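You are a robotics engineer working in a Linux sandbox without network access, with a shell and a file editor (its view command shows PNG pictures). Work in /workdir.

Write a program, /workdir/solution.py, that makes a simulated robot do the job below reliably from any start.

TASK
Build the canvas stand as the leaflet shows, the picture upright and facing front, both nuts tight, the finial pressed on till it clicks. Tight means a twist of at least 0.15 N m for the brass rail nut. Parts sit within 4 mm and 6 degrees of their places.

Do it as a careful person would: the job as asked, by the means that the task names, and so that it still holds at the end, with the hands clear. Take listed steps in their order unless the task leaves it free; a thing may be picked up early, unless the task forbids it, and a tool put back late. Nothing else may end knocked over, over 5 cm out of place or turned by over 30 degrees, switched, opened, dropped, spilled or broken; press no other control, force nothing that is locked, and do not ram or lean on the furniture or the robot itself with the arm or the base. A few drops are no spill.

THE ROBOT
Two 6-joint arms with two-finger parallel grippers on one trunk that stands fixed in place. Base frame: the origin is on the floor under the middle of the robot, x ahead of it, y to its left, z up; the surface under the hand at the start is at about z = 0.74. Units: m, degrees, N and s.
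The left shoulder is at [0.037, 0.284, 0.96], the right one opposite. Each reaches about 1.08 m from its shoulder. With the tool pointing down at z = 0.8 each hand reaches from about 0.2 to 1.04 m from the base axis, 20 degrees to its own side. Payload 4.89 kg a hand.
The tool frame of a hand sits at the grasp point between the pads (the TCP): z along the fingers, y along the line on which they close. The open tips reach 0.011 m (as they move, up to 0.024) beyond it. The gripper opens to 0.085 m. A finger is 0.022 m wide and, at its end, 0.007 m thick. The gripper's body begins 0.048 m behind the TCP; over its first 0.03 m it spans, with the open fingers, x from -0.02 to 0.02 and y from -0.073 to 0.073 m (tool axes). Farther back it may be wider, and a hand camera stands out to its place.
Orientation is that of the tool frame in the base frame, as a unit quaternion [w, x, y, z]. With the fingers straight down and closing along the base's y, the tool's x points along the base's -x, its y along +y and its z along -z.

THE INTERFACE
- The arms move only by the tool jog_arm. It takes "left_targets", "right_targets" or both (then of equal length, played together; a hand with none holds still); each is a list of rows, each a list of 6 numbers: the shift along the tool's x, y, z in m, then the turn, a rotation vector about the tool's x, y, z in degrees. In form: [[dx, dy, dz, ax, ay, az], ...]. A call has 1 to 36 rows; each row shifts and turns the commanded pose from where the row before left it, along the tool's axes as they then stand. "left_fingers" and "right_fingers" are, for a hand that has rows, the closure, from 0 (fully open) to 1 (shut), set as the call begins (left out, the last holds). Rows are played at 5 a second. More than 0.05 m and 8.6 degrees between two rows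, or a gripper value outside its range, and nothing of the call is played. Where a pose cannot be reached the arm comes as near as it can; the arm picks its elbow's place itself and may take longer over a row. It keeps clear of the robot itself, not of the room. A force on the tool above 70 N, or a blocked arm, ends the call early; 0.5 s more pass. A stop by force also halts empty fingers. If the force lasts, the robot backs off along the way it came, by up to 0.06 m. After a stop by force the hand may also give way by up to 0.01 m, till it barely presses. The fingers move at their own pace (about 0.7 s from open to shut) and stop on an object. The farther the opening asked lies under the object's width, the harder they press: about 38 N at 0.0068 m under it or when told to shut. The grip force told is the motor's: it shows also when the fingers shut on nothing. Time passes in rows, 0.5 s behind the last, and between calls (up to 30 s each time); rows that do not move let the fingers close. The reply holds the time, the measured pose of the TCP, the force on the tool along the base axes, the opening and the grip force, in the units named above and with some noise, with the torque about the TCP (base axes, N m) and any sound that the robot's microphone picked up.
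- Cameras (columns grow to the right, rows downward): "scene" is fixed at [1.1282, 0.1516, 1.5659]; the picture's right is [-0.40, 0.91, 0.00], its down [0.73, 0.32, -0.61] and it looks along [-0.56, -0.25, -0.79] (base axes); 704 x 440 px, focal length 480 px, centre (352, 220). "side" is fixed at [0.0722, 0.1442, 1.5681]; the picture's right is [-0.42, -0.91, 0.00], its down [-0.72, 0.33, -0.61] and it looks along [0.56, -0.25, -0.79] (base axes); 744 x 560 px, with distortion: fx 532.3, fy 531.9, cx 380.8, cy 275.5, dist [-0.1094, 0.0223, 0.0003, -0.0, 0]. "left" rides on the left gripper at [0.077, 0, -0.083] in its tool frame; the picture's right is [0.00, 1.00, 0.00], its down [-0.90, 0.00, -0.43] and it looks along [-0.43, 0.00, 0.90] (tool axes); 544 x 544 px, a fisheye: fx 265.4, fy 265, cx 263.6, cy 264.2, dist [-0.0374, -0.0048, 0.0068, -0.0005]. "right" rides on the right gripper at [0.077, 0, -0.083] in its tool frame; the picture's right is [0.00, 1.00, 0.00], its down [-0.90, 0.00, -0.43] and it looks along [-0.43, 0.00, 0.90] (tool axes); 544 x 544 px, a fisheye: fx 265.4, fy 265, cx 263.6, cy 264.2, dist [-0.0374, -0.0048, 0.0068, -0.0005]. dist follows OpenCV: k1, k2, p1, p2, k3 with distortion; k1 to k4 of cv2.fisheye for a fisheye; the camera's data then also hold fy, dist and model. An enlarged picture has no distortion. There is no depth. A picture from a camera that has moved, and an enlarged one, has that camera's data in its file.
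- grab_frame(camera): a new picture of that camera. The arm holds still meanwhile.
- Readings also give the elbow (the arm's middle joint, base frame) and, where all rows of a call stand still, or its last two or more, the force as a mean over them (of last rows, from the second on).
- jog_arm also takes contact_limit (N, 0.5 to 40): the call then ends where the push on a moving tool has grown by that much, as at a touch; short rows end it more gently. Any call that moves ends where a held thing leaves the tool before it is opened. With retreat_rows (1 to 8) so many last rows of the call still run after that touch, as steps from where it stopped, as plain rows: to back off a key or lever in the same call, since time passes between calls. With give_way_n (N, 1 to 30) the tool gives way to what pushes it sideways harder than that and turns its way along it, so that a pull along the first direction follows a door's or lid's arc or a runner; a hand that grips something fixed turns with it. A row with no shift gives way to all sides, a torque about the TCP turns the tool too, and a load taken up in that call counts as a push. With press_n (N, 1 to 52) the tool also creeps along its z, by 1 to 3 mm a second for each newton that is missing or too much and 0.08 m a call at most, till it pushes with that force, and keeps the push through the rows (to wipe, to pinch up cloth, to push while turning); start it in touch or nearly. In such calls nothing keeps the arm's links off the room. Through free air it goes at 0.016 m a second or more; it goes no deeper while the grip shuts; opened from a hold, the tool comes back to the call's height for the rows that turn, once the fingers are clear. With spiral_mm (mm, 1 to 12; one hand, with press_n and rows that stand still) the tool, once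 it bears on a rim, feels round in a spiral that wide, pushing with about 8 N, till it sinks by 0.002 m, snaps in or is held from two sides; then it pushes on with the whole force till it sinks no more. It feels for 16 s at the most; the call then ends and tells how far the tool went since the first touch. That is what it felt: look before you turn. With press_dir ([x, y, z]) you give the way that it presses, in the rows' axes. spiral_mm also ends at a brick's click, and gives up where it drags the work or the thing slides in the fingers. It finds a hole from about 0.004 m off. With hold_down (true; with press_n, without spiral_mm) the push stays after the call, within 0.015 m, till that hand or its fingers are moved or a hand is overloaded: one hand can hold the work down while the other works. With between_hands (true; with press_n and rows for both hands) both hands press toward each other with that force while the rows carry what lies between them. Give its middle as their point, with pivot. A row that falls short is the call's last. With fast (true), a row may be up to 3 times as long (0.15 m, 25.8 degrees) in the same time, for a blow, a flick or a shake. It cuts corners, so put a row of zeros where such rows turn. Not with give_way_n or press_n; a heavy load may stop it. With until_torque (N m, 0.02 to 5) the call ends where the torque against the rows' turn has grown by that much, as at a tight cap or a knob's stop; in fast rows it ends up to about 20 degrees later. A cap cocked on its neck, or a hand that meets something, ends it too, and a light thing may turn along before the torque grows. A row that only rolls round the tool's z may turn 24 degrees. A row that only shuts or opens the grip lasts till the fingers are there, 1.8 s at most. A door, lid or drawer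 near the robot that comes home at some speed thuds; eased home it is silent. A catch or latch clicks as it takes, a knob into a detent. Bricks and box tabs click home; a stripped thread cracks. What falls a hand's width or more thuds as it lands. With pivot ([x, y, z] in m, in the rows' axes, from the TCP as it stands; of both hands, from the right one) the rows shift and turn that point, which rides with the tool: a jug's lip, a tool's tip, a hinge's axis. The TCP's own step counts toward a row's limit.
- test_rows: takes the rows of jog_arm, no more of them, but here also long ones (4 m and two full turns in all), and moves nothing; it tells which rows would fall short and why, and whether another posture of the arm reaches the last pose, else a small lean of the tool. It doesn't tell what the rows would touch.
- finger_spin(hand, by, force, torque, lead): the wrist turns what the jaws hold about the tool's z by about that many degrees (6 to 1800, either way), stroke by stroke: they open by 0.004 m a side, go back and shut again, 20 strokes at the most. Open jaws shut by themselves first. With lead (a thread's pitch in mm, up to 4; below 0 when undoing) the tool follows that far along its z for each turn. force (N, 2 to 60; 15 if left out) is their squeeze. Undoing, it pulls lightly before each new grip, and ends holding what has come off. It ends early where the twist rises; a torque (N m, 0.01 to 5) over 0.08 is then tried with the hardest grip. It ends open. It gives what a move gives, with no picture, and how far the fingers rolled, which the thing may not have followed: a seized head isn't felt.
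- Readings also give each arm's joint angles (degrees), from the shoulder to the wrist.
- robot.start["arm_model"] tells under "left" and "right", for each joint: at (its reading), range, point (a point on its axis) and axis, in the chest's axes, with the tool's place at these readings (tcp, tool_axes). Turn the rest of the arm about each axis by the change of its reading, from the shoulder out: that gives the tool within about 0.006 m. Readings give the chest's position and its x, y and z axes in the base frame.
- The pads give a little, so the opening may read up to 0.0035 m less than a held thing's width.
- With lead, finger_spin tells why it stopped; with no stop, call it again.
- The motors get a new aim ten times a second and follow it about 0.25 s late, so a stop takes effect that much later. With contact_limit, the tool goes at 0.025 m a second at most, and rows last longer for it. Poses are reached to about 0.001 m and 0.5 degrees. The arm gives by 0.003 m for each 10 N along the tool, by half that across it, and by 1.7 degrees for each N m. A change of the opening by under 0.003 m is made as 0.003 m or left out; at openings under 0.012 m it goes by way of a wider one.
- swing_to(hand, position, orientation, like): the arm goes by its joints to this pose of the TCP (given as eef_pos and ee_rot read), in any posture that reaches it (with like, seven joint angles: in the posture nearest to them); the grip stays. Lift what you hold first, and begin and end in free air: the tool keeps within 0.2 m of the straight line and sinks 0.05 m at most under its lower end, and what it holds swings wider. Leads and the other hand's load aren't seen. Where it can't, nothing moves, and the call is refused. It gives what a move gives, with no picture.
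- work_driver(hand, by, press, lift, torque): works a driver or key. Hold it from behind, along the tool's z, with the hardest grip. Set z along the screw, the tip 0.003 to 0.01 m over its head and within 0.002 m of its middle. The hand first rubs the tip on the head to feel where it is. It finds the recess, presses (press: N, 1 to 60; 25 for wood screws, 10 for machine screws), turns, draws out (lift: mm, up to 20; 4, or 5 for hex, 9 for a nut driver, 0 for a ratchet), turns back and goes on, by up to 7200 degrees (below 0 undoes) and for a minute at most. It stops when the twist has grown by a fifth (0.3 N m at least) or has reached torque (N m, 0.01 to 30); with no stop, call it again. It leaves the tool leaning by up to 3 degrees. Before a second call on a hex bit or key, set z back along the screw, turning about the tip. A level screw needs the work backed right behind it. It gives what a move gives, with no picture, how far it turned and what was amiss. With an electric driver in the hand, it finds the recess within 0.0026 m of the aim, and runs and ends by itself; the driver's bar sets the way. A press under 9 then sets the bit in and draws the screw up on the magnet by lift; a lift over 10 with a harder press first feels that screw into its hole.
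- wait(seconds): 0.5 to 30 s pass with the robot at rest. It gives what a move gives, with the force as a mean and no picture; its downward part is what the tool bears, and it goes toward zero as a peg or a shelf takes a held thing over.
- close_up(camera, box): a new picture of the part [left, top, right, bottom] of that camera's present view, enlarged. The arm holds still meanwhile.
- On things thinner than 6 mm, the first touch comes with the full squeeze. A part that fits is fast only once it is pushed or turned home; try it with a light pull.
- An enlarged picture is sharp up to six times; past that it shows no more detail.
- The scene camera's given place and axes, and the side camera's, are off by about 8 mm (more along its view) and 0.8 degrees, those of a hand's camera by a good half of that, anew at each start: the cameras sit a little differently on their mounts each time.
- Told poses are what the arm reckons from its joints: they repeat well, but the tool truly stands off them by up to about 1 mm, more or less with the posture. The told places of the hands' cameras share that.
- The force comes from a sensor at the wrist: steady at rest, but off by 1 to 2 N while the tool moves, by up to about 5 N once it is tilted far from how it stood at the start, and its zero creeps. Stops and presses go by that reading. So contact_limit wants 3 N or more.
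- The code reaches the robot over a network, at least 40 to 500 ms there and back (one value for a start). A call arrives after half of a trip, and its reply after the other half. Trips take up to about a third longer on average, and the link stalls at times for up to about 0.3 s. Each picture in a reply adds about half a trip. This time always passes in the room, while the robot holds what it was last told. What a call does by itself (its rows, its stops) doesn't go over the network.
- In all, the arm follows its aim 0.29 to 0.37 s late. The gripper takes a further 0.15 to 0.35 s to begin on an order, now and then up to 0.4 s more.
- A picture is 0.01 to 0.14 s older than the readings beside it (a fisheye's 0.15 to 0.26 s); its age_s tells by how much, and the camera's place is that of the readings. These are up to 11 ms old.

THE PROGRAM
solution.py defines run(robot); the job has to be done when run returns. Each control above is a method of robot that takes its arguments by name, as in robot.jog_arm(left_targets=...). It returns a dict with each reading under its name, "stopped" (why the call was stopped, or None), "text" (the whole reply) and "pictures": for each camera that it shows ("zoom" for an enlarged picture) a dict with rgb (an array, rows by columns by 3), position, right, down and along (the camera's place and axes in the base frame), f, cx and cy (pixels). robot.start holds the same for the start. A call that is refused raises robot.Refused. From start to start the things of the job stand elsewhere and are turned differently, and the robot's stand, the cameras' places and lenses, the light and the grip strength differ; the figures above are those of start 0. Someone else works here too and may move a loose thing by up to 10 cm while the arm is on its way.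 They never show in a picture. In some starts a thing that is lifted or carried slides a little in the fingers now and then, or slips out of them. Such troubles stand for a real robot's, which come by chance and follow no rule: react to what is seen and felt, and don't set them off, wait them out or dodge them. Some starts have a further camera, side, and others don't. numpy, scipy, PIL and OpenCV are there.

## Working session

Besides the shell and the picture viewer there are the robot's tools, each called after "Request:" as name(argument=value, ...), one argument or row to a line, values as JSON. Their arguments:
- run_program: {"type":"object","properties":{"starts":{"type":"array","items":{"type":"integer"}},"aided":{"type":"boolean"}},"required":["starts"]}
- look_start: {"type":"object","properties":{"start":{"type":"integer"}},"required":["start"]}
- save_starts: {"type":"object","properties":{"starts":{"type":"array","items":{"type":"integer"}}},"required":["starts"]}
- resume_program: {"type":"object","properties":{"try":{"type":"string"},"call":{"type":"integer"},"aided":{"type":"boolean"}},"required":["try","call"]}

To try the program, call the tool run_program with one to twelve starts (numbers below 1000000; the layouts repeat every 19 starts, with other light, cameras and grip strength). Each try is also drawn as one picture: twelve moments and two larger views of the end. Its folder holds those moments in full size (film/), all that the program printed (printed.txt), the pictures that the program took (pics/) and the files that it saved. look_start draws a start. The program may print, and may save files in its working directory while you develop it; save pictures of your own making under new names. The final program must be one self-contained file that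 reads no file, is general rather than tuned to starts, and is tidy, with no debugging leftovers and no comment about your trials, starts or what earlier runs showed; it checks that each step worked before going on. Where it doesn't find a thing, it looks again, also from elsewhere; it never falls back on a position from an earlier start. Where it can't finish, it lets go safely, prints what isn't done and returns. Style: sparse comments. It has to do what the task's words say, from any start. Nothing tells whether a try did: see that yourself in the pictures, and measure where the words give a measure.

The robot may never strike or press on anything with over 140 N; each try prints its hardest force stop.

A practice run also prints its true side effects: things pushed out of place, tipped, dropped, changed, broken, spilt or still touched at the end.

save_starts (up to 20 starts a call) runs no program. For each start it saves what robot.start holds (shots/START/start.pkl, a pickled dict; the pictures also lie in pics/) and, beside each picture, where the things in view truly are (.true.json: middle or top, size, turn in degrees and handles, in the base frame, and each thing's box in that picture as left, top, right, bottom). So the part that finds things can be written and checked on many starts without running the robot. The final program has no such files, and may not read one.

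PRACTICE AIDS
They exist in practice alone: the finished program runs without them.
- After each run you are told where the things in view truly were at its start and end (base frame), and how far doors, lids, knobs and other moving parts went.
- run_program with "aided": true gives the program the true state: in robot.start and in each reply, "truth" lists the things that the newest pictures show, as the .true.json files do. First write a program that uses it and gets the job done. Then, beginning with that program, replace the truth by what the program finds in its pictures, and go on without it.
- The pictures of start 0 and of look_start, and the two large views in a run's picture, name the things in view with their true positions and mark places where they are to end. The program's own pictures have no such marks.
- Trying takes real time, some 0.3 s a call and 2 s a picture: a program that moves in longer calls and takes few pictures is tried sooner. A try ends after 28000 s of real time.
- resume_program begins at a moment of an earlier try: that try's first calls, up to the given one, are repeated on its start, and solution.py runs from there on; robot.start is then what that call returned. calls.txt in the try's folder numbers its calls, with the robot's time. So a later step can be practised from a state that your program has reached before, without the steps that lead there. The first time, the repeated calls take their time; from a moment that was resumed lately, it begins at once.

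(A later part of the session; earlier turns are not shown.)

```bash
cd /workdir; cat src/g_job.py
```

```text
# The job

FIRM, SLIDING = (0.8, 0.5, 0.8, 0.3, 1, 0.3), (3, 0.6, 3, 0.4, 3, 0.4)
HOPS = [(0, 0), (0, 0), (0, 0.7), (0, -0.7), (1, 0), (-1, 0), (0, 1.4), (0, -1.4), (0, 0)]
NUT_TORQUE = 0.2


def picture(view, canvas):
    """Whether the view shows the canvas's painted face, and whether its sky is at the canvas's top."""
    T = canvas.chain(view.tools)[-1][1]
    y = 8 * np.sign(carry(inv(T), view.camera[:3, 3])[1])
    points = carry(T, [[(x, y, z) for x in range(-56, 57, 8)] for z in (12, 24, 60, 120, 156, 168)])
    r, g, b = np.moveaxis(view.sample(view.rgb, points, np.nan), -1, 0)
    total = r + g + b + 20
    painted, purple = (r + b - 2 * g) / total, (b - g) / total
    return np.nanmedian(painted) > 0.12, np.nanmedian(purple[4:]) > np.nanmedian(purple[:2])


class Handler(Planner):
    """Picks loose parts up and lays them down."""

    def sight(self, arm, part):
        """Corrects a part's pose from the arm's camera, unless the fingers hide it."""
        views = self.look((arm, np.r_[part.corners, ball(part.middle, 25)]))
        knob = lying(part, 4) if part.parent is self.table else Knob(part, [2, 2, 2, 2, 2, 2 * bool(part.shape.spins)])
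        score, shown = refit(views, [knob], self.things), len(views[0].visible(part, self.things))
        adrift = score.worst < 0.2 and (score.count < 0.75 * shown or norm(knob.value()[:3]) > 6)
        if (adrift or not sure(score)) and shown > 24:
            views[0].prepare([t for t in self.things if t is not part])
            if not plain(refit(views, [knob], self.things, [spot(views, knob, 4)])):
                raise Missing('the %s is not where it was' % part.shape.name)

    def reach_for(self, move, opening):
        """Brings the fingers close to the part, and gives the tool pose for the grip."""
        arm, part = move.arm, move.part

        def tool():
            return skewed((part.pose @ move.spin @ move.grip.T)[None], np.array([move.grip.width]), move.skew)[0]

        arm.fingers(opening)
        self.go(arm, arm.solve(backed(tool(), 70))[0])
        self.sight(arm, part)
        self.make_way(arm, arm.solve(tool()))
        try:
            if arm.line(backed(tool(), 28), 5, 1, contact_limit=8):
                raise Missing('the fingers met something above the %s' % part.shape.name)
            self.sight(arm, part)
        except Missing:
            arm.line(backed(tool(), 70), 12)
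            raise
        return tool()

    def grasp(self, move):
        arm, part, grip = move.arm, move.part, move.grip
        tool = self.reach_for(move, grip.width + OPENING)
        arm.line(backed(tool, -3 * bool(move.skew)), 4 - 2 * bool(move.skew), contact_limit=5)
        if offset(arm.T, tool)[2] < 3:
            arm.fingers(grip.width - 7)
        if not -3.6 < arm.width - grip.width < 2.5 + abs(move.skew) / 5 or arm.squeeze < 8:
            arm.fingers(grip.width + OPENING)
            arm.line(backed(tool, 70), 12)
            raise Missing('the fingers did not get the %s' % part.shape.name)
        arm.held, arm.grasp, arm.source = part, grip, part.pose @ move.spin
        part.T, part.parent = inv(grip.T), arm

    def drag(self, move):
        arm, part = move.arm, move.part
        way = (move.stop - part.pose)[:3, 3]
        tool = self.reach_for(move, 0)
        arm.line(moved(tool, 8 * Z), 5, contact_limit=8)
        arm.nudge(-14 * Z, 2, contact_limit=4)
        arm.nudge(way, 4, press_n=10, press_dir=(-arm.T[2, :3]).tolist())
        part.put(moved(part.pose, (arm.T - tool)[:3, 3] * [1, 1, 0]), self.table)
        arm.line(backed(moved(arm.T, 10 * Z), 50), 12, 1)
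        arm.fingers(40)
        self.refind(part)

    def rake(self, arm, part, start, way, distance):
        mast = arm.held
        self.go(arm, arm.solve(moved(start, LIFT * Z) @ inv(mast.T))[0])
        self.make_way(arm, arm.solve(moved(start, distance * way) @ inv(mast.T)))
        arm.line(start @ inv(mast.T), 5, contact_limit=3.5)
        before = arm.T
        arm.nudge((distance + RAKE_GAP / 2) * way, 5, contact_limit=8)
        part.put(moved(part.pose, max((arm.T - before)[:3, 3] @ way - RAKE_GAP / 2, 0) * way), self.table)
        arm.nudge(LIFT * Z - 10 * way, 12)

    def in_hand(self, arm, views, knobs=()):
        """Corrects the held part's pose, and gives its knob. A slide is believed only where it fits plainly better."""
        part = arm.held
        firm, sliding = (Knob(part, sigma, inv(part.T) @ shift(0, 0, 10)) for sigma in (FIRM, SLIDING))
        share, kept = fit(views, [part], [firm, *knobs], self.things)[part].share, part.T
        score = refit(views, [sliding, *knobs], self.things) if share < 0.85 else None
        if score and sure(score) and score.share > share + 0.1:
            return Knob(part, FIRM, firm.pivot)
        part.T = kept if share > 0.4 else firm.start
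        return firm

    def release(self, arm, parent):
        part, arm.held = arm.held, None
        part.put(part.pose, parent)
        self.withdraw(arm)

    def withdraw(self, arm):
        arm.fingers(arm.grasp.width + OPENING)
        arm.line(backed(arm.T, 70), 12, 1)

    def set_down(self, arm, pose):
        part = arm.held

        def tool(height):
            return moved(pose, height * Z) @ inv(part.T)

        self.go(arm, arm.solve(tool(LIFT))[0])
        self.in_hand(arm, self.look((arm, part.corners)))
        if not arm.line(tool(10), 5, contact_limit=5):
            arm.line(tool(-6), 1, contact_limit=3.5)
        self.release(arm, self.table)
        part.put(moved(pose, (part.middle - carry(pose, part.shape.middle)) * [1, 1, 0]), self.table)
        part.settle()

    def gone(self, thing, views):
        """Whether the views show the thing's place, and not the thing."""
        before, shown = thing.T, sum(len(v.visible(thing, self.things)) for v in views) > 50
        absent = shown and fit(views, [thing], [lying(thing, 3)], self.things)[thing].share < 0.35
        thing.T = before
        return absent

    def refind(self, part):
        """Looks for a part that was moved or has fallen: round where it was, and then all over the mat."""
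        centre = np.r_[part.middle[:2], self.table.T[2, 3]]
        points = patch(centre, 120 + part.shape.radius)
        side = unit((centre - self.leaflet.middle) * [1, 1, 0] + 150 * Z)
        views = [self.inspect(points, (380, 330, 450), along(way), aim=18) for way in (Z + side, Z)]
        self.things = [t for t in self.things if t is not part]
        others = self.loose()
        while True:
            self.gather(views, square(centre, 140), True)
            self.sweep(True)
            knocked, others = [t for t in others if self.gone(t, views)], []
            if not knocked:
                return self.fence()
            self.things = [t for t in self.things if t not in knocked]


class Job(Handler):
    def __init__(self, robot):
        super().__init__(robot)
        self.seats, self.watcher, self.busy, self.tried = [], None, None, None

    def stand(self):
        return [self.foot] + [s.part for s in self.seats if s.part]

    def later_views(self, views):
        """The knobs for how far the other views disagree with the first."""
        return [Knob(v.tools[v.arm], 2 * self.slack, start=v.told) for v in views[1:]]

    def observe(self, views, knob, guides=(), play=2):
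        """Corrects the poses of the knob's part, the foot and the guides' parts; tells whether the stand was seen."""
        fitted = {s: s.knob(s.part) for s in self.seats if s.part}
        knobs = [knob, lying(self.foot, play, 1, 0.2), *fitted.values(), *self.later_views(views)]
        before = {k.body: k.body.T for k in knobs}
        scores = fit(views, [knob.body] + self.stand(), knobs, self.things)
        steady = any(sure(scores[t]) for t in self.stand())
        for seat, k in fitted.items():
            k.limit(1.7)
            if seat not in guides:
                seat.part.T = before[seat.part]
        if not steady:
            for body, T in before.items():
                body.T = T
        return steady

    def post_watcher(self, arm, seat):
        """Brings the idle arm's camera to where it sees the first rim from another side."""
        rim, inward, edges = seat.rims[0], seat.inward, seat.shape.edges[:, :3]
        near = edges[norm(edges[:, None] - seat.tips, axis=2).min(1) < 22][:12]
        points = np.r_[seat.mouth(rim, 22), carry(seat.before(rim + 4), near)]
        tools = [seat.before(d) @ inv(arm.held.T) for d in (rim + 4, rim + HOVER, rim / 2, 0)]
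        own = unit(carry(tools[0], MOUNT[:3, 3]) - points.mean(0))
        unguided = seat.pose[:3, 0] * (not seat.guided)

        def wish(ways, _):
            return 3 * (ways @ own) ** 2 + 4 * np.abs(ways @ inward + 0.4) + 4 * (ways @ unguided) ** 4

        watcher, far = self.other(arm), 170 + np.ptp(points, axis=0).max() * 0.6
        rolled = [tools[0] @ turn(0, 0, a) for a in range(30, 360, 30) if seat.shape.name == 'nut']
        postures = np.r_[arm.solve(tools + rolled + [backed(tools[-1], 70)]), [arm.q]]
        postures = postures[np.isfinite(postures).all(1)]
        try:
            watcher.travel(self.vantage([watcher], points, (far, 1.3 * far, 1.7 * far), wish, [arm.held], postures)[1])
            self.watcher = watcher
        except Trouble:
            self.watcher = None
            self.make_way(arm, postures)

    def measure(self, arm, seat, rim, radius=40):
        part, points = arm.held, seat.mouth(rim, radius)
        views = self.look((arm, np.r_[points, part.corners]), *[(self.watcher, points)] * bool(self.watcher))
        knob = self.in_hand(arm, views, self.later_views(views))
        return self.observe(views, knob, [guide for guide, _ in seat.anchors], radius / 25)

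    def approach(self, arm, seat):
        """Brings the held part up to the seat's first rim."""
        part, rim = arm.held, seat.rims[0]
        self.go(arm, arm.solve(seat.hover @ inv(part.T))[0])
        self.post_watcher(arm, seat)
        arm.line(seat.hover @ inv(part.T))
        if not self.measure(arm, seat, rim, 80):
            raise Trouble('the stand is not where it was')
        tools, widths = (seat.pose @ inv(part.T))[None], np.array([arm.grasp.width])
        slid = norm(offset(inv(part.T), arm.grasp.T)) > 4
        if slid and not np.isfinite(self.access(arm, part, tools, widths, -seat.inward, rim + 12)[0]):
            raise Trouble('the %s has slid too far in the fingers' % part.shape.name)
        arm.line(seat.before(rim + 12) @ inv(part.T), 5, 1, contact_limit=seat.touch + 3)
        self.measure(arm, seat, rim)

    def thread(self, arm, seat, rim):
        """Gets the held part past the rim."""
        part = arm.held

        def tool(distance, hop):
            return seat.before(distance) @ shift(*hop, 0) @ inv(part.T)

        for hop in HOPS:
            arm.line(tool(rim + 4, hop), 3, 1, contact_limit=seat.touch + 3)
            self.measure(arm, seat, rim)
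            if seat.distance(part) < rim + 9:
                arm.line(tool(rim + 2, hop), 2)
                arm.nudge((seat.distance(part) - max(rim - 6, 0)) * seat.inward, 1, contact_limit=seat.touch)
                if seat.distance(part) < rim - 3:
                    return
            arm.nudge(-7 * seat.inward)
        raise Trouble('the %s does not go in' % part.shape.name)

    def press(self, arm, seat, force):
        arm.nudge((seat.distance(arm.held) + 5 + force / 1.8) * seat.inward, 2, contact_limit=force)

    def push_home(self, arm, seat):
        part = arm.held
        for more in (0, 2, 4):
            self.press(arm, seat, seat.push + more)
            self.measure(arm, seat, 0)
            if seat.holds(part):
                return
            arm.nudge(-5 * seat.inward)
            if seat.distance(part) > seat.rims[-1] + 2:
                self.thread(arm, seat, min(seat.rims, key=lambda rim: abs(rim + 5 - seat.distance(part))))
            else:
                arm.line(seat.before(seat.distance(part)) @ inv(part.T), 1, 1, contact_limit=seat.touch + 3)
        self.press(arm, seat, seat.push)

    def screw(self, arm, seat):
        """Turns the held nut down its stud till it is tight."""
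        self.watcher, nut, arm.held = None, arm.held, None
        height = np.clip(seat.distance(nut), 0, seat.rims[0])
        for _ in range(5):
            nut.put(seat.before(height), self.foot)
            coaxial = frame(carry(nut.pose, arm.grasp.T[:3, 3]), seat.inward, arm.T[:3, 1])
            if norm(offset(arm.T, coaxial)) > 1.5:
                arm.fingers(arm.grasp.width + OPENING)
                arm.line(coaxial, 2, 1, contact_limit=6)
            reply = self.call('finger_spin', hand=arm.name, by=900, force=15, torque=NUT_TORQUE, lead=1)
            tight, height = 'torque asked' in (reply['stopped'] or ''), max(height - 2.5, 0)
            if tight:
                break
        self.withdraw(arm)
        return tight

    def click(self, arm, seat, snaps):
        """Presses the finial on till it is heard to snap: in the grip first, then with shut fingers on its top."""
        for force in (seat.push, seat.push + 10):
            if self.snaps == snaps:
                self.press(arm, seat, force)
        self.release(arm, self.foot)
        if self.snaps == snaps:
            arm.fingers(0)
            above = frame(carry(seat.pose, (24 + fingertip(0) + 14) * Z), seat.inward, arm.T[:3, 1])
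            arm.line(above, 5, 1, contact_limit=8)
            arm.nudge(45 * seat.inward, 2, contact_limit=40)
            arm.line(backed(above, 30), 12)
            arm.fingers(arm.grasp.width + OPENING)
        return self.snaps > snaps

    def insert(self, arm, seat):
        """Takes the held part home, lets go of it, and tells whether it is fast."""
        part, snaps = arm.held, self.snaps
        for rim in seat.rims:
            if seat.distance(part) > rim - 3:
                self.thread(arm, seat, rim)
        if seat.shape.name == 'nut':
            return self.screw(arm, seat)
        if seat.shape.name == 'finial':
            return self.click(arm, seat, snaps)
        self.push_home(arm, seat)
        self.release(arm, self.foot)
        return True

    def view_seat(self, seat, part, way):
        return self.inspect(seat.extent, 150 + seat.shape.radius * np.array([1.2, 1.8, 2.6]), along(way), ignore=[part])

    def find_on_seat(self, seat, part, views=()):
        """Looks for the part in its seat or on the way there, from elsewhere too if need be."""
        before = part.pose
        starts = [inv(self.foot.pose) @ seat.before(d) for d in np.arange(0, seat.rims[0] + 8, 6)]
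        part.put(part.pose, self.foot)
        for way in (None, Z - self.foot.pose[:3, 1], Z + 0.5 * self.foot.pose[:3, 0]):
            if way is not None:
                views = [self.view_seat(seat, part, way)]
            knob = seat.knob(part, 3)
            if views and sure(refit(views, [knob, *self.later_views(views)], self.things, starts)):
                self.observe(views, knob)
                return True
        part.put(before, self.foot)
        return False

    def regrip(self, seat, part, shunned):
        """Takes hold of a part that is on the stand but not home."""
        grips = [g for g in part.shape.grips if seat.suits(g)]
        costs = {arm: self.grip_costs(arm, part, [part.pose, seat.pose], grips, -seat.inward, 10) for arm in self.arms}
        moves = [Move(cost + g.cost + 2 * shunned.count((arm, id(g))), arm, part, g)
                 for arm in self.arms for cost, g in zip(costs[arm].sum(0), grips)]
        move = min(moves, key=lambda m: m.cost)
        if not np.isfinite(move.cost):
            raise Trouble('no hand gets at the %s on the stand' % part.shape.name)
        return move

    def orient(self, canvas):
        """Turns the canvas's frame so that the picture is on its front, with the purple sky at the top."""
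        T = canvas.pose
        first = np.sign((self.foot.middle - canvas.middle) @ T[:3, 1] + 1e3 * T[2, 1])
        for side in (first, -first):
            normal = side * T[:3, 1] + 0.7 * Z
            view = self.inspect(canvas.corners, (300, 360, 430), along(normal), ignore=[canvas])
            if not sure(refit([view], [lying(canvas, 4)], self.things)):
                raise Missing('the canvas is not where it was')
            shown, upright = picture(view, canvas)
            if shown:
                behind = carry(inv(canvas.pose), view.camera[:3, 3])[1] > 0
                flip = turn(0, 180 * (not upright), 0) @ turn(0, 0, 180 * behind)
                canvas.T = canvas.T @ shift(*canvas.shape.middle) @ flip @ shift(*-canvas.shape.middle)
                canvas.settle()
                return
        raise Trouble('no picture shows on the canvas')

    def find_stand(self):
        view = self.inspect(patch(self.foot.middle, 240), (450, 400, 520), ignore=self.stand(), aim=18)
        others = [t for t in self.things if t not in self.stand()]
        whole = Thing(merged(self.stand()), self.foot.T, self.table)
        likely = self.locate(whole.shape, [view], square(whole.middle, 130), others, pitch=6)[0]
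        refit([view], [lying(whole, 3)], others, [likely.T] if likely else [])
        self.foot.T = whole.T

    def unload(self, seat):
        """Takes a held part off the stand and back to where it came from; failing that, lets go of it low."""
        for arm in [a for a in self.arms if a.held]:
            part = arm.held
            try:
                if seat.astray(part) < 12 and seat.distance(part) < seat.rims[0] + HOVER:
                    arm.nudge((seat.distance(part) - seat.rims[0] - HOVER) * seat.inward, 4, contact_limit=15)
                self.set_down(arm, arm.source)
            except Slipped:
                raise
            except Trouble:
                arm.nudge(-400 * Z, 5, contact_limit=5)
                self.release(arm, self.table)
                raise Missing('the %s could not be taken back' % part.shape.name)

    def attempt(self, seat, shunned, seed):
        """One go at the seat, or one move toward it."""
        if seat.shape.name in self.missing():
            self.sweep(True)
        parts = [t for t in self.things if t.shape is seat.shape and not t.seat]
        if not parts:
            raise Trouble('no %s was found' % seat.shape.name)
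        self.busy = next((t for t in parts if t.parent is self.foot), parts[0])
        engaged = self.busy.parent is self.foot
        if seat.shape.name == 'canvas' and not engaged:
            self.orient(self.busy)
        move = self.regrip(seat, self.busy, shunned) if engaged else self.plan(seat, parts, shunned, seed)
        arm, part, source = move.arm, move.part, move.arm.source
        self.busy, self.tried = part, (arm, id(move.grip))
        if not move.grip.width:
            return self.drag(move)
        self.grasp(move)
        if engaged:
            arm.source = source
            self.post_watcher(arm, seat)
        else:
            arm.nudge(LIFT * Z, 12)
            if move.stroke:
                self.rake(arm, *move.stroke)
            if move.stop is not None:
                return self.set_down(arm, move.stop)
            self.approach(arm, seat)
        fast = self.insert(arm, seat)
        views = self.look(*[(a, seat.extent) for a in (arm, self.watcher) if a])
        if not seat.guided:
            with suppress(NoWay):
                views.append(self.view_seat(seat, part, Z - self.foot.pose[:3, 1]))
        if not self.find_on_seat(seat, part, views):
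            raise Missing('the %s is not in its place' % part.shape.name)
        if fast and seat.holds(part, 3, 2 + engaged):
            seat.part, part.seat = part, seat
            if seat.shape.name == 'nut':  # tightening may turn the whole stand
                self.find_stand()

    def recover(self, seat, trouble):
        """Frees the hands and finds out where things are."""
        part = self.busy
        try:
            self.unload(seat)
        except (Slipped, Missing) as worse:
            trouble = worse
        if isinstance(trouble, Slipped):
            arm = self.tried[0]
            arm.fingers(arm.grasp.width + OPENING)
            if arm.room(arm.solve(backed(arm.T, 60)), arm.outline(), self.obstacles(part))[0] > 0:
                arm.line(backed(arm.T, 60), 12)
        if not isinstance(trouble, (Slipped, Missing)):
            self.find_stand()
        elif not (part.shape is seat.shape and seat.astray(part) < 30 and self.find_on_seat(seat, part)):
            self.refind(part)

    def step(self, seat):
        shunned, reasons, trouble, self.busy, self.tried = [], [], None, None, None
        for count in range(16):
            try:
                if trouble:
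                    self.recover(seat, trouble)
                trouble = None
                self.attempt(seat, shunned, count)
            except Trouble as error:
                print('Setback:', error)
                trouble = error
                if not isinstance(error, Slipped):
                    shunned.append(self.tried)
                    reasons.append(str(error))
                    if reasons.count(str(error)) == 4:
                        break
            if seat.part:
                return
        raise Trouble('the %s could not be fitted' % seat.shape.name)

    def review(self):
        """The seats whose parts are seen to be out of place."""
        points = np.concatenate([t.corners for t in self.stand()])
        views = [self.inspect(points, (330, 400, 480), along(self.foot.pose[:3, :3] @ way), ignore=self.stand())
                 for way in ((0.7, -1, 0.7), (-0.7, -1, 0.7))]
        knobs = [lying(self.foot, 3, 1, 0.2)] + [s.knob(s.part, 2) for s in self.seats]
        scores = fit(views, self.stand(), knobs + self.later_views(views), self.things)
        return [s for s in self.seats if sure(scores[s.part]) and not s.holds(s.part, 4, 4)
                or scores[s.part].share < 0.15 and sum(len(v.visible(s.part, self.things)) for v in views) > 40]

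    def build(self):
        self.survey()
        self.seats = leaflet_steps(self.foot)
        for seat in self.seats:
            self.step(seat)
        for seat in self.review():
            print('Not sure that the %s is still in its place.' % seat.shape.name)

    def stand_clear(self):
        for arm in self.arms:
            try:
                if arm.held:
                    self.unload(next(s for s in self.seats if not s.part))
            except Trouble as trouble:
                print('While letting go:', trouble)
            try:
                self.go(arm, arm.rest)
            except Trouble as trouble:
                print('While drawing back:', trouble)


def run(robot):
    job = Job(robot)
    try:
        job.build()
        print('The canvas stand is built.')
    except Exception as trouble:
        left = [s.shape.name for s in job.seats if not s.part] or LOOSE
        print('Stopped: %s. Not fitted: %s.' % (trouble, ', '.join(left)))
    job.stand_clear()
```

```bash
cd /workdir; cat src/f_plan.py
```

```text
# Where the parts belong, and how the hands can get them there

HOVER, LIFT, RAKE_GAP, SKEWS = 22, 55, 30, (0, 8, -8, 13, -13, 18, -18)
Move = namedtuple('Move', 'cost arm part grip spin skew stop stroke',
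                  defaults=[np.inf, None, None, None, SAME, 0, None, None])


def skewed(tools, widths, skew):
    """The tool poses leant sideways, which reaches farther; the fingers square the part as they shut."""
    tips = tools[:, :3, 3] + 22 * tools[:, :3, 2]
    R = twist(np.c_[0 * tips, skew * np.cross(Z, tools[:, :3, 1])])
    return moved(R @ moved(tools, -tips), tips + np.outer(widths / 2 + 11, Z) * abs(np.radians(skew)))


class Seat:
    """A part's place on the foot.

    The part goes in along way, in its own axes, and meets a rim at each of the distances from home in rims.
    anchors pairs the seats that guide it with points at which they do; play is how it may sit, as for a knob.
    It is pushed with touch (N) on its way in, and with push at the end; let go, it sinks and tips forward by sag.
    """

    def __init__(self, foot, name, nominal, rims, anchors=(), way=-Z, play=(1, 1, 1, 1.5, 1.5, 1.5),
                 touch=6, push=10, sag=(0, 0)):
        self.foot, self.shape, self.nominal, self.rims, self.anchors = foot, SHAPES[name], nominal, rims, anchors
        self.way, self.play, self.touch, self.push, self.part = way, np.array(play, float), touch, push, None
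        self.sag, self.guided = twist((0, 0, -sag[0], sag[1], 0, 0)), name != 'canvas'
        half = {'ledge': SPAN, 'rail': SPAN, 'canvas': 55}.get(name, 0)
        self.tips = [(x, 0, 37 * (name == 'peg')) for x in {-half, half}]

    @property
    def pose(self):
        nominal = self.foot.pose @ self.nominal
        rows, misses = [0.01 * np.eye(6)], [np.zeros(6)]
        for guide, point in self.anchors:
            stray = inv(nominal) @ guide.part.pose @ inv(guide.nominal) @ self.nominal if guide else SAME
            rows.append(np.c_[np.eye(3), np.radians(np.cross(np.eye(3), point)).T])
            misses.append(carry(stray, point) - point)
        return nominal @ twist(np.linalg.lstsq(np.concatenate(rows), np.concatenate(misses), rcond=None)[0])

    @property
    def inward(self):
        return self.pose[:3, :3] @ self.way

    def before(self, distance):
        return moved(self.pose, -distance * self.inward)

    @property
    def hover(self):
        """Where the part waits to be measured. The canvas keeps off the rail that it will lean on."""
        return self.before(self.rims[0] + HOVER) @ shift(0, -18 * (self.shape.name == 'canvas'), 0)

    def mouth(self, rim, radius):
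        """Points round the place where the part meets the rim."""
        return np.concatenate([ball(p, radius) for p in carry(self.before(rim), self.tips)])

    @property
    def extent(self):
        return np.r_[self.mouth(0, 40), carry(self.pose, self.shape.corners)]

    def distance(self, part):
        return (self.pose[:3, 3] - part.pose[:3, 3]) @ self.inward

    def astray(self, part):
        return norm(part.pose[:3, 3] - self.before(self.distance(part))[:3, 3])

    def suits(self, grip):
        """What is screwed or pressed on has to be held straight from above."""
        return grip.cost < CORNERED and (self.shape.name not in ('nut', 'finial') or grip.T[2, 2] < -0.99)

    def knob(self, part, scale=1):
        return Knob(part, scale * self.play, start=inv(part.parent.pose) @ self.pose @ self.sag)

    def holds(self, part, reach=2.6, aside=1.2):
        """Whether the part is home. A guided part cannot stand aside once it is in."""
        v = np.abs(offset(self.pose @ self.sag, part.pose))
        limits = (6, 6, reach) if self.guided else (aside, reach, reach)
        return (v[:3] < limits).all() and norm(v[3:5 + bool(self.shape.spins)]) < 5.5


def leaflet_steps(foot):
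    """The seats in the leaflet's order."""
    def level(x, y, z):
        return BEAM @ shift(x, y, z - MORTISE)

    def led_by(guide, *heights, x=0):
        return [(guide, (x + dx, 0, z)) for z in heights for dx in (-5, 5)]

    def astride(height):
        return [anchor for u, x in zip(uprights, sides) for anchor in led_by(u, 0, height, x=x)]

    sides, standing = (-SPAN, SPAN), (0.25, 0.25, 0.6, 0.6, 0.6, 0.6)
    uprights = [Seat(foot, 'upright', level(x, 0, 0), [MORTISE], play=standing) for x in sides]
    pegs = [Seat(foot, 'peg', u.nominal @ frame((0, -25, PEG_LEVEL), Y, Z), [19], led_by(u, 18, 32), way=Z,
                 play=(0.4, 0.4, 1, 1.5, 1.5, 0), touch=3, push=3) for u in uprights]
    ledge = Seat(foot, 'ledge', level(0, 0, LEDGE_LEVEL), [150, 125], astride(125), touch=4, push=4, sag=(0.4, 3))
    rail = Seat(foot, 'rail', level(0, 0, RAIL_LEVEL), [25], astride(25), push=6, sag=(-0.3, 0))
    nuts = [Seat(foot, 'nut', level(x, 0, RAIL_LEVEL + 14), [11], led_by(u, -50, 11),
                 play=(0.4, 0.4, 1, 1, 1, 0), touch=4, push=4) for u, x in zip(uprights, sides)]
    mast = Seat(foot, 'mast', level(0, 0, 0), [RAIL_LEVEL + 14, LEDGE_LEVEL + 16, MORTISE],
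                led_by(None, MORTISE) + led_by(rail, RAIL_LEVEL + 7), play=standing, push=15)
    canvas = Seat(foot, 'canvas', level(0, -22.8, LEDGE_LEVEL + 16), [8], led_by(ledge, 0) + led_by(rail, 116),
                  play=(2, 2, 1, 1.5, 1, 1.5), touch=4, push=3)
    clamp = Seat(foot, 'clamp', level(0, 0, CLAMP_LEVEL), [42, 32], led_by(mast, 0, 32),
                 touch=4, push=3, sag=(2.2, -0.8))
    pot = Seat(foot, 'pot', RING @ shift(0, 0, PLATE), [8], play=(1.5, 1.5, 1, 1, 1, 0), touch=4, push=3)
    finial = Seat(foot, 'finial', level(0, 0, MAST_LEVEL), [10], led_by(mast, -50, 10),
                  play=(0.4, 0.4, 1, 1.5, 1.5, 0), push=22)
    return uprights + pegs + [ledge, rail] + nuts + [mast, canvas, clamp, pot, finial]


class Planner(Cell):
    def access(self, arm, part, tools, widths, out, reach):
        """The cost of each tool pose on the part: open fingers come along the tool, shut ones go along out."""
        stops = [(moved(tools, d * out), 0) for d in np.linspace(0, reach, 2 + int(reach // 30))]
        stops += [(backed(tools, d), OPENING) for d in (0, 20, 45, 70)]
        q = arm.solve(np.array([T for T, _ in stops])).reshape(len(stops), -1, 6)
        cost = np.where(np.abs(q - q[0]).max((0, 2)) < 60, arm.effort(q).max(0), np.inf)
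        other, gaps = self.other(arm), np.full(len(tools), 30.0)
        solids = self.standing(part) + other.bulk(other.rest)[:7] + [self.top(12)]
        for width in set(widths):
            balls = gripper_balls(width)
            lowest = (tools[:, 2, :3] @ balls[:, :3].T - balls[:, 3]).min(1) + tools[:, 2, 3] - self.table.T[2, 3]
            cost[(widths == width) & (lowest < 0)] = np.inf
            for k, (_, extra) in enumerate(stops):
                alive = np.flatnonzero((widths == width) & np.isfinite(cost) & (gaps > 1))
                if len(alive):
                    gaps[alive] = np.minimum(gaps[alive], arm.room(q[k, alive], gripper_balls(width + extra), solids))
        return np.where(gaps > 1, cost + 3 / np.maximum(gaps, 1), np.inf)

    def grip_costs(self, arm, part, poses, grips, out=Z, reach=LIFT):
        """A row of costs for each of the part's poses."""
        tools = (np.array(poses)[:, None] @ np.array([g.T for g in grips])).reshape(-1, 4, 4)
        widths = np.tile([g.width for g in grips], len(poses))
        _, first, back = np.unique(np.c_[tools.reshape(-1, 16), widths].round(2) + 0.0, True, True, axis=0)
        return self.access(arm, part, tools[first], widths[first], out, reach)[back].reshape(len(poses), -1)

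    def skew_costs(self, arm, part, pose):
        """The costs of the grips on a lying part, a row for each skew; both fingers have to get at its sides."""
        widths, rows = np.array([g.width for g in part.shape.grips]), []
        for skew in SKEWS:
            tools, bite = skewed(pose @ np.array([g.T for g in part.shape.grips]), widths, skew), np.zeros(len(widths))
            for side in (1, -1) * bool(skew):
                pads = [[(x, side * (w / 2 - 1), 23.5, 1) for w in widths] for x in (-9, 9)]
                tips = np.einsum('nij,knj->kni', tools[:, :3], pads)
                bite[np.min([s.distance(p) for s in part.solids(pose) for p in tips], 0) > 0] = np.inf
            rows.append(self.access(arm, part, tools, widths, Z, LIFT) + abs(skew) / 3 + bite)
        return np.array(rows)

    def cheapest(self, part, poses, elsewhere):
        """For each pose, the cheapest grip there, counting each arm's costs for the grips elsewhere."""
        best, grips, spins = [Move()] * len(poses), part.shape.grips, part.shape.turns
        for arm, extra in elsewhere.items():
            usable = np.flatnonzero(np.isfinite(extra))
            if len(usable) and len(poses):
                costs = self.grip_costs(arm, part, [T @ s for T in poses for s in spins], [grips[i] for i in usable])
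                for n, table in enumerate(costs.reshape(len(poses), len(spins), -1) + extra[usable]):
                    k, i = np.unravel_index(table.argmin(), table.shape)
                    if table[k, i] < best[n].cost:
                        best[n] = Move(table[k, i], arm, part, grips[usable[i]], spins[k])
        return best

    def berth(self, part, poses, barred=()):
        """For each pose of the part, its gap to other things, and how far it sticks out beyond the mat."""
        points = part.shape.balls[:, :3] @ poses[:, :3, :3].transpose(0, 2, 1) + poses[:, None, :3, 3]
        mat = self.mat.at(self.table.T).grown([0, 0, 500])
        gaps = clearance([*self.standing(part), *barred], points, part.shape.balls[:, 3], 50)
        return gaps, mat.distance(points).max(1)

    def stops(self, part, rank, seed, barred):
        """Poses of that rank in which the part can be laid down on the mat, the roomiest first."""
        rests = [r for r, k in zip(part.shape.rests, part.shape.ranks) if k == rank]
        rng, count = np.random.default_rng(seed), 3000
        places = grid(self.mat.at(self.table.T).grown([-20, -20, 0]), 15)
        poses = moved(twist(np.pad(rng.uniform(0, 360, (count, 1)), ((0, 0), (5, 0)))) @ rng.choice(rests, count),
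                      rng.choice(places, count) * [1, 1, 0] + self.table.T[:3, 3])
        gaps, beyond = self.berth(part, poses, barred)
        gaps = np.minimum(gaps, 15 - beyond)
        poses = poses[gaps > 8][np.argsort(-(gaps + rng.uniform(0, 15, count))[gaps > 8])]
        return np.r_[poses[:200], some(poses[200:], 400)]

    def by_stop(self, part, prices, ends, seed, barred=()):
        """The best move to a stop from where the part gets to its seat, or is nearer to lying the right way up."""
        grips, best, rank = part.shape.grips, Move(), part.shape.rank(part.pose[2, :3])
        starts = {arm: self.skew_costs(arm, part, part.pose) for arm in self.arms}
        firsts = {arm: starts[arm].min(0) + 0.3 * prices[arm] for arm in self.arms}
        for goal in range(max(rank - 1, 0), rank + 1):
            onward = {arm: np.where([g.rank < goal for g in grips], prices[arm], ends[arm]) for arm in self.arms}
            stops = self.stops(part, goal, seed, barred)
            for n in range(0, len(stops), 20):
                if not np.isfinite(list(firsts.values())).any() or best.arm and (n >= 60 or best.cost < 10 * goal + 5):
                    break
                batch = stops[n:n + 20]
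                pairs = [(on, stop) for on, stop in zip(self.cheapest(part, batch, onward), batch) if on.arm]
                for (on, stop), there in zip(pairs, self.cheapest(part, [stop for _, stop in pairs], firsts)):
                    if there.cost + on.cost + 2 + 10 * goal < best.cost:
                        column = [g is there.grip for g in grips].index(True)
                        best = Move(there.cost + on.cost + 2 + 10 * goal, there.arm, part, there.grip, SAME,
                                    SKEWS[starts[there.arm][:, column].argmin()], stop @ there.spin)
        return best

    def slides(self, part, seed):
        """Free shifts over the mat to where a grip gets at the part, the best first."""
        rng, found = np.random.default_rng(seed), []
        for azimuth, distance in itertools.product(range(0, 360, 20), (25, 50, 85, 130, 170)):
            poses = np.array([moved(part.pose, d * heading(azimuth)) for d in np.linspace(0, distance, 18)])
            gaps, beyond = self.berth(part, poses)
            if gaps.min() > min(gaps[0] - 1, 5) and beyond[-1] < max(beyond[0], 10):
                cost = min(self.skew_costs(arm, part, poses[-1]).min() for arm in self.arms)
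                found.append((cost + distance / 50 + rng.uniform(0, min(seed, 3)), azimuth, distance))
        return [(azimuth, distance) for cost, azimuth, distance in sorted(found) if np.isfinite(cost)]

    def by_drag(self, part, seed):
        """A move that drags the part, with shut fingers on its top."""
        length = part.pose[:3, np.argmax(np.ptp(part.shape.corners, axis=0))]
        tops = [part.surface(part.middle + t * np.ptp(part.corners @ length) * length, Z) for t in (0, 0.2, -0.2)]
        tools = np.array([frame(top + 11 * bool(tilt) * heading(a, tilt), heading(a, tilt - 90), side * heading(a + 90))
                          for top in tops for tilt in (0, 30, 50) for a in range(0, 360, 30) for side in (1, -1)])
        tools = backed(tools, fingertip(0))
        for azimuth, distance in self.slides(part, seed):
            for arm in self.arms:
                costs = self.access(arm, part, tools, np.zeros(len(tools)), heading(azimuth), distance)
                if np.isfinite(costs).any():
                    grip = Grip(inv(part.pose) @ tools[np.argmin(costs + np.linspace(0, 2, len(tools)))], 0, 0)
                    return Move(0, arm, part, grip, stop=moved(part.pose, distance * heading(azimuth)))
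        return Move()

    def by_rake(self, part, seed):
        """A move that picks up the mast, draws the part nearer with its tip, and lays it down again."""
        mast = next((t for t in self.loose() if t.shape.name == 'mast' and t is not part), None)
        with self.without(mast):
            slides = self.slides(part, seed) if mast else []
        for azimuth, distance in slides[:8]:
            way, grips = heading(azimuth), mast.shape.grips
            tip = np.r_[(part.surface(part.middle, -way) - RAKE_GAP * way)[:2], self.table.T[2, 3] + 5]
            starts = np.array([backed(frame(tip, -heading(azimuth + a, slope), Z) @ turn(0, 0, roll), MAST_LEVEL + 10)
                               for a in (0, 20, -20) for slope in (45, 35, 28) for roll in (90, 270)])
            with self.without(part):
                sweep = [moved(starts, d * way) for d in np.linspace(0, distance + RAKE_GAP, 4)]
                gaps = np.min([self.berth(mast, poses)[0] for poses in sweep], 0)
                blocked = np.where(gaps > 5, 0.1 * np.arange(len(starts)), np.inf)[:, None]
                costs = {arm: np.max([self.grip_costs(arm, mast, poses, grips) for poses in sweep], 0) + blocked
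                         for arm in self.arms}
            barred = [s.grown(50) for s in part.solids(moved(part.pose, distance * way))]
            prices = {arm: costs[arm].min(0) for arm in self.arms}
            move = self.by_stop(mast, prices, dict.fromkeys(self.arms, 0), seed, barred)
            if move.arm:
                start = starts[costs[move.arm][:, [g is move.grip for g in grips].index(True)].argmin()]
                return move._replace(stroke=(part, start, way, distance))
        return Move()

    def plan(self, seat, parts, shunned, seed):
        """The next move toward the seat: straight there, by way of a stop, or one that brings the part in reach."""
        grips, reach = seat.shape.grips, seat.rims[0] + HOVER
        prices = {arm: np.array([g.cost + 2 * shunned.count((arm, id(g))) for g in grips]) for arm in self.arms}
        ends = {arm: np.where([seat.suits(g) for g in grips], prices[arm], np.inf)
                + self.grip_costs(arm, None, [seat.pose], grips, -seat.inward, reach)[0] for arm in self.arms}
        if not np.isfinite(list(ends.values())).any():
            raise Trouble('no hand gets to the place of the %s' % seat.shape.name)
        moves = [self.cheapest(part, [part.pose], ends)[0] for part in parts]
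        if not any(m.cost < 4 for m in moves):
            moves += [self.by_stop(part, prices, ends, seed) for part in parts]
        for resort in (self.by_drag, self.by_rake):
            if not any(m.arm for m in moves):
                moves += [resort(part, seed) for part in parts]
        if not any(m.arm for m in moves):
            raise Trouble('no grip gets the %s to its place' % seat.shape.name)
        return min(moves, key=lambda m: m.cost)
```

```bash
cd /workdir; ls runs | tail -14; cut -c1-260 runs/030_start1037/log.txt | grep -v "jog_arm\|route\|travel\|vantage" | head -50; ls runs/030_start1037
```

```text
027_start1023
027_start1024
028_start1013
029_start1013
030_start1026
030_start1027
030_start1028
030_start1029
030_start1030
030_start1031
030_start1032
030_start1034
030_start1035
030_start1037
   5.2 c4 view 0 left f 389.0 eye [ 520.1   26.  1363.3] faint 3.9 cam-tcp [-2.1  0.2  2.8]
   5.2 c4 locate foot [0] (0.86 0.83 400) [ 672.8 -108.6  767. ] [-1.0, -0.03, -0.0] [0. 0. 1.] 5.5s
  13.7 c6 view 1 left f 257.9 eye [ 612.1   -4.1 1334. ] faint 4.6 cam-tcp [ 0.4 -0.2  0. ]
  13.7 c6 locate leaflet [1] (0.79 0.72 140) [ 652.2 -339.6  863.1] [-1.0, -0.03, -0.0] [0. 0. 1.] 1.1s
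  18.4 c8 view 2 left f 555.8 eye [ 668.1  -61.1 1089.6] faint 3.4 cam-tcp [-0.   0.1  0.1]
  18.4 c8 fit 0 views [2] foot(0.37 1.00 168) 0.0s
  18.4 c8        tool[-7.59,-4.78,+2.44,+1.48,+0.78,+0.31]
  24.6 c10 view 3 left f 675.6 eye [ 669.4  -73.4 1090.4] faint 2.6 cam-tcp [ 0.6  0.7 -0. ]
  24.6 c10 fit 1 views [3] foot(0.38 1.00 171) 0.0s
  24.6 c10        tool[,+4.31,+11.62,,+5.21,,-0.07,,-0.13,,-0.23]
  29.1 c12 view 4 left f 793.9 eye [ 714.7  185.5 1066.6] faint 3.4 cam-tcp [ 0.1 -0.6  0.1]
  29.1 c12 fit 2 views [4] foot(0.85 1.00 379) 0.0s
  29.1 c12        tool[+16.52,,+2.03,-12.58,,+0.15,,+0.09,,+0.05]
  33.6 c14 view 5 left f 686.5 eye [ 543.4 -171.1 1122.3] faint 3.5 cam-tcp [-0.  -0.3  0.3]
  33.6 c14 fit 3 views [5] foot(0.47 1.00 187) 0.0s
  33.6 c14        tool[+17.88,,-9.68,,+9.09,,-1.57,,-0.46,,-0.79]
  40.5 c16 view 6 left f 762.6 eye [ 714.9  183.8 1068.6] faint 3.8 cam-tcp [-0.7  0.1 -0.7]
  40.5 c16 fit 4 views [6] foot(0.50 1.00 229) 0.0s
  40.5 c16        tool[+6.64,-3.32,+2.81,-1.15,-2.07,-0.67]
  40.5 c16 PRINT Stopped: the left camera could not be calibrated. Not fitted: ledge, mast, rail, upright, upright, clamp, pot, nut, nut, finial, peg, peg, canvas.
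calls.txt
f000_002.jpg
f001_003.jpg
f002_004.jpg
f003_005.jpg
f004_006.jpg
film
film.png
log.txt
pics
printed.txt
solution.py
v000.pkl
v001.pkl
v002.pkl
v003.pkl
v004.pkl
v005.pkl
v006.pkl
```

```bash
cd /workdir; for r in runs/02[4-9]_* runs/030_*; do echo -n "$(basename $r) "; grep -A1 "fit .* views \[[0-9]*, [0-9]*, [0-9]*, [0-9]*, [0-9]*, [0-9]*" $r/log.txt | head -2 | tail -1 | grep -o "lens\[[^]]*\]\|tool\[[^]]*\]" | tail -3 | tr '\n' ' '; echo; done | cut -c1-200 | tail -60
```

```text
024_start133 lens[+0.09,-0.40,-5.01,-0.02,-0.09,+0.40] lens[+4.43,+5.51,-0.22,-0.30,-0.18,-0.02] tool[-0.00,+0.00,-1.00,+0.00,+0.00,-0.00] 
024_start134 lens[+1.51,+1.89,-3.85,-0.08,+0.30,+0.05] lens[-0.47,-1.49,-2.98,-0.13,+0.22,+0.45] tool[-0.00,+0.00,-0.81,+0.00,+0.00,+0.00] 
024_start136 lens[-2.14,+1.16,+6.62,-0.17,+0.04,-0.22] lens[-2.19,+4.12,-7.37,-0.07,+0.14,-0.02] tool[+0.00,-0.00,+0.20,+0.00,-0.00,-0.00] 
024_start137 lens[+2.05,-0.86,-4.97,-0.24,+0.10,+0.20] lens[-1.84,-1.83,+6.59,+0.50,+0.50,-0.02] tool[-0.00,+0.00,-0.87,+0.00,-0.00,+0.00] 
024_start139 lens[+0.28,-3.44,+2.19,+0.51,+0.09,-0.49] lens[+4.66,+1.76,-3.68,-0.08,+0.38,+0.03] tool[+0.00,+0.00,-0.78,+0.00,-0.00,+0.00] 
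024_start140 lens[-0.87,-0.06,-6.57,-0.01,-0.42,+0.07] lens[+0.76,+0.65,+0.40,-0.54,+0.19,+0.10] tool[+0.00,+0.00,-0.87,+0.00,-0.00,+0.00] 
024_start143 lens[-1.84,-0.25,-2.46,-0.13,+0.12,-0.35] lens[+1.99,+2.21,+8.33,-0.10,+0.15,-0.01] tool[+0.00,+0.00,-0.20,-0.00,-0.00,+0.00] 
024_start144 lens[+3.24,-0.66,-0.27,+0.03,+0.04,-0.50] lens[-0.48,-0.34,+2.89,-0.08,-0.04,+0.34] tool[-0.00,+0.00,+0.43,-0.00,-0.00,+0.00] 
024_start147 lens[-2.99,+0.80,+0.02,+0.21,+0.06,-0.15] lens[,+0.69,,+4.57,+12.61,,+0.16,,+0.14,,-0.12] tool[+0.00,-0.00,-0.64,+0.00,-0.00,-0.00] 
024_start149 lens[+3.28,+1.61,+0.55,-0.06,+0.05,-0.07] lens[+1.31,+0.16,-2.12,+0.52,-0.22,-0.10] tool[+0.00,+0.00,-0.91,+0.00,+0.00,+0.00] 
024_start150 lens[+3.27,-1.21,-4.39,+0.45,-0.21,-0.11] lens[+0.02,-1.05,+0.95,+0.22,+0.04,-0.11] tool[+0.00,+0.00,-0.32,+0.00,+0.00,+0.00] 
025_start154 lens[-3.52,-2.14,-7.11,+0.07,+0.23,+0.44] lens[+3.44,-1.46,-1.17,-0.13,+0.29,+0.15] tool[+0.00,+0.00,-0.47,+0.00,+0.00,+0.00] 
025_start157 lens[+0.47,-2.32,+1.83,-0.02,+0.11,+0.24] lens[+1.43,+2.69,-8.36,-0.47,+0.01,+0.37] tool[-0.00,+0.00,-0.53,+0.00,-0.00,-0.00] 
025_start160 lens[+3.10,-1.35,+2.72,-0.11,+0.14,-0.14] lens[+2.56,-7.80,-6.02,-0.17,-0.12,-0.45] tool[-0.00,+0.00,-0.08,+0.00,-0.00,+0.00] 
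025_start161 lens[+0.25,+1.24,+3.00,+0.11,-0.00,+0.89] lens[+0.61,+0.56,+3.40,+0.16,+0.01,-0.11] tool[+0.00,+0.00,+0.14,+0.00,-0.00,+0.00] 
025_start162 lens[+4.41,-3.90,+2.54,+0.48,-0.05,+0.26] lens[+0.56,-1.27,-7.89,-0.18,+0.29,-0.14] tool[-0.00,+0.00,-0.25,+0.00,+0.00,+0.00] 
025_start163 lens[-3.18,-2.06,-8.42,+0.07,-0.27,-0.47] lens[+0.50,+0.87,-1.37,+0.19,+0.36,-0.22] tool[-0.00,+0.00,-0.68,+0.00,-0.00,+0.00] 
025_start164 lens[+0.54,+1.14,+3.65,+0.38,+0.37,-0.08] lens[+1.76,-3.32,-3.08,-0.35,-0.05,-0.10] tool[+0.00,+0.00,-0.09,+0.00,+0.00,+0.00] 
025_start165 lens[+1.16,+1.97,+7.68,-0.21,-0.02,+0.22] lens[-1.07,+0.25,-3.59,-0.57,+0.12,+0.02] tool[+0.00,-0.00,-1.17,-0.00,-0.00,-0.00] 
025_start166 lens[-2.89,+1.12,+2.87,+0.07,+0.09,+0.07] lens[-5.48,+2.21,+1.86,+0.14,-0.23,+0.15] tool[+0.00,-0.00,-0.64,-0.00,+0.00,-0.00] 
025_start167 lens[-0.67,+4.38,-0.59,-0.05,-0.63,+0.37] lens[-2.06,-7.87,-2.02,+0.38,+0.05,-0.39] tool[-0.00,-0.00,-0.30,-0.00,-0.00,-0.00] 
025_start169 lens[+0.12,+2.05,-5.51,-0.23,-0.16,+0.04] lens[+1.87,+0.87,+9.30,+0.23,+0.58,-0.23] tool[+0.00,+0.00,-0.63,-0.00,-0.00,+0.00] 
025_start170 lens[-1.23,-2.10,-1.00,+0.14,+0.13,-0.11] lens[-0.77,+2.11,+0.84,-0.27,-0.11,-0.26] tool[+0.00,-0.00,-0.46,+0.00,-0.00,-0.00] 
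026_start165 
027_start1007 lens[+1.34,-2.81,-4.22,-0.04,+0.11,+0.14] lens[+1.96,-1.35,-6.44,+0.26,+0.29,-0.06] tool[-0.00,+0.00,-0.32,+0.00,-0.00,+0.00] 
027_start1008 lens[-4.84,+1.74,-4.13,+0.18,+0.18,+0.38] lens[-1.28,-1.28,-1.23,-0.47,-0.15,+0.25] tool[-0.00,+0.00,-0.40,-0.00,-0.00,+0.00] 
027_start1009 lens[+1.37,-1.94,-3.84,-0.03,-0.44,+0.49] lens[+2.06,+1.01,+1.74,+0.30,-0.16,-0.10] tool[+0.00,+0.00,-0.70,-0.00,-0.00,+0.00] 
027_start1010 lens[+1.81,-1.56,-2.34,+0.34,+0.05,+0.11] lens[+0.26,+0.47,-6.83,-0.32,+0.34,-0.25] tool[+0.00,-0.00,-0.33,+0.00,+0.00,-0.00] 
027_start1011 lens[-2.15,-2.06,+0.20,+0.07,+0.19,-0.05] lens[+3.31,-3.98,-1.97,+0.12,-0.06,+0.08] tool[-0.00,-0.00,-0.13,-0.00,-0.00,-0.00] 
027_start1013 lens[+1.16,+0.37,-3.67,-0.21,-0.12,+0.36] lens[-0.66,-4.96,+9.63,-0.26,-0.32,+0.16] tool[+0.00,-0.00,-0.90,+0.00,-0.00,-0.00] 
027_start1014 lens[-1.18,-4.36,+7.48,-0.18,+0.34,+0.48] lens[+5.32,+2.18,-3.50,-0.03,-0.27,+0.04] tool[+0.00,+0.00,-0.37,+0.00,-0.00,+0.00] 
027_start1020 lens[-2.02,-2.16,-2.17,+0.28,-0.73,+0.23] lens[-2.88,+0.65,+1.31,+0.34,+0.35,-0.08] tool[+0.00,-0.00,+0.12,+0.00,+0.00,-0.00] 
027_start1021 lens[+1.46,-2.95,-4.07,+0.51,+0.16,+0.50] lens[+2.35,+1.86,-2.23,+0.18,+0.22,+0.35] tool[+0.00,+0.00,-0.26,-0.00,-0.00,+0.00] 
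027_start1023 lens[+1.01,+0.21,-1.42,+0.25,-0.10,-0.42] lens[+0.93,+4.31,-4.42,+0.54,-0.03,-0.10] tool[+0.00,-0.00,-0.83,+0.00,-0.00,+0.00] 
027_start1024 lens[+3.99,+5.58,-5.43,-0.22,+0.22,-0.15] lens[-5.07,+3.63,-4.71,+0.68,-0.17,-0.21] tool[-0.00,-0.00,-0.69,-0.00,-0.00,-0.00] 
028_start1013 
029_start1013 
030_start1026 lens[-1.14,-0.75,+4.69,+0.27,-0.41,-0.16] lens[-1.64,-4.99,-3.87,+0.21,-0.52,+0.38] tool[+0.00,-0.00,-1.06,+0.00,+0.00,-0.00] 
030_start1027 lens[-4.37,+3.46,+6.57,-0.12,+0.13,-0.16] lens[+3.01,-0.51,-1.11,+0.11,+0.30,+0.61] tool[-0.00,+0.00,-0.31,+0.00,-0.00,+0.00] 
030_start1028 lens[+5.01,+1.14,-1.97,+0.03,-0.28,-0.15] lens[+2.79,-5.25,+1.33,+0.16,+0.09,-0.15] tool[-0.00,+0.00,-0.37,-0.00,+0.00,+0.00] 
030_start1029 lens[-0.50,-1.14,-9.31,+0.27,-0.02,+0.35] lens[+0.97,+1.31,+9.36,+0.21,-0.18,+0.18] tool[+0.00,+0.00,+0.27,+0.00,-0.00,-0.00] 
030_start1030 lens[-4.61,+0.44,+2.28,+0.23,+0.11,-0.10] lens[+7.53,+4.46,+6.30,+0.02,-0.64,+0.06] tool[+0.00,-0.00,-0.53,+0.00,+0.00,-0.00] 
030_start1031 lens[-3.35,-0.46,-5.54,+0.21,-0.75,+0.19] lens[+1.04,-0.05,-2.94,+0.08,+0.47,-0.20] tool[-0.00,-0.00,-0.11,+0.00,-0.00,-0.00] 
030_start1032 lens[-0.37,-0.38,+3.91,-0.13,+0.05,-0.32] lens[+1.39,-5.14,+1.32,-0.40,-0.29,-0.12] tool[-0.00,+0.00,-0.64,+0.00,+0.00,+0.00] 
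030_start1034 lens[-1.32,-3.41,+2.26,-0.15,-0.47,-0.24] lens[+2.30,-0.55,+4.02,-0.21,-0.55,+0.02] tool[+0.00,-0.00,-0.05,-0.00,-0.00,+0.00] 
030_start1035 lens[-3.01,+2.74,+3.98,-0.22,+0.24,+0.03] lens[+0.00,-0.03,-6.01,-0.22,+0.63,+0.26] tool[+0.00,+0.00,+0.22,-0.00,-0.00,+0.00] 
030_start1037 grep: runs/026_start165/log.txt: No such file or directory
```

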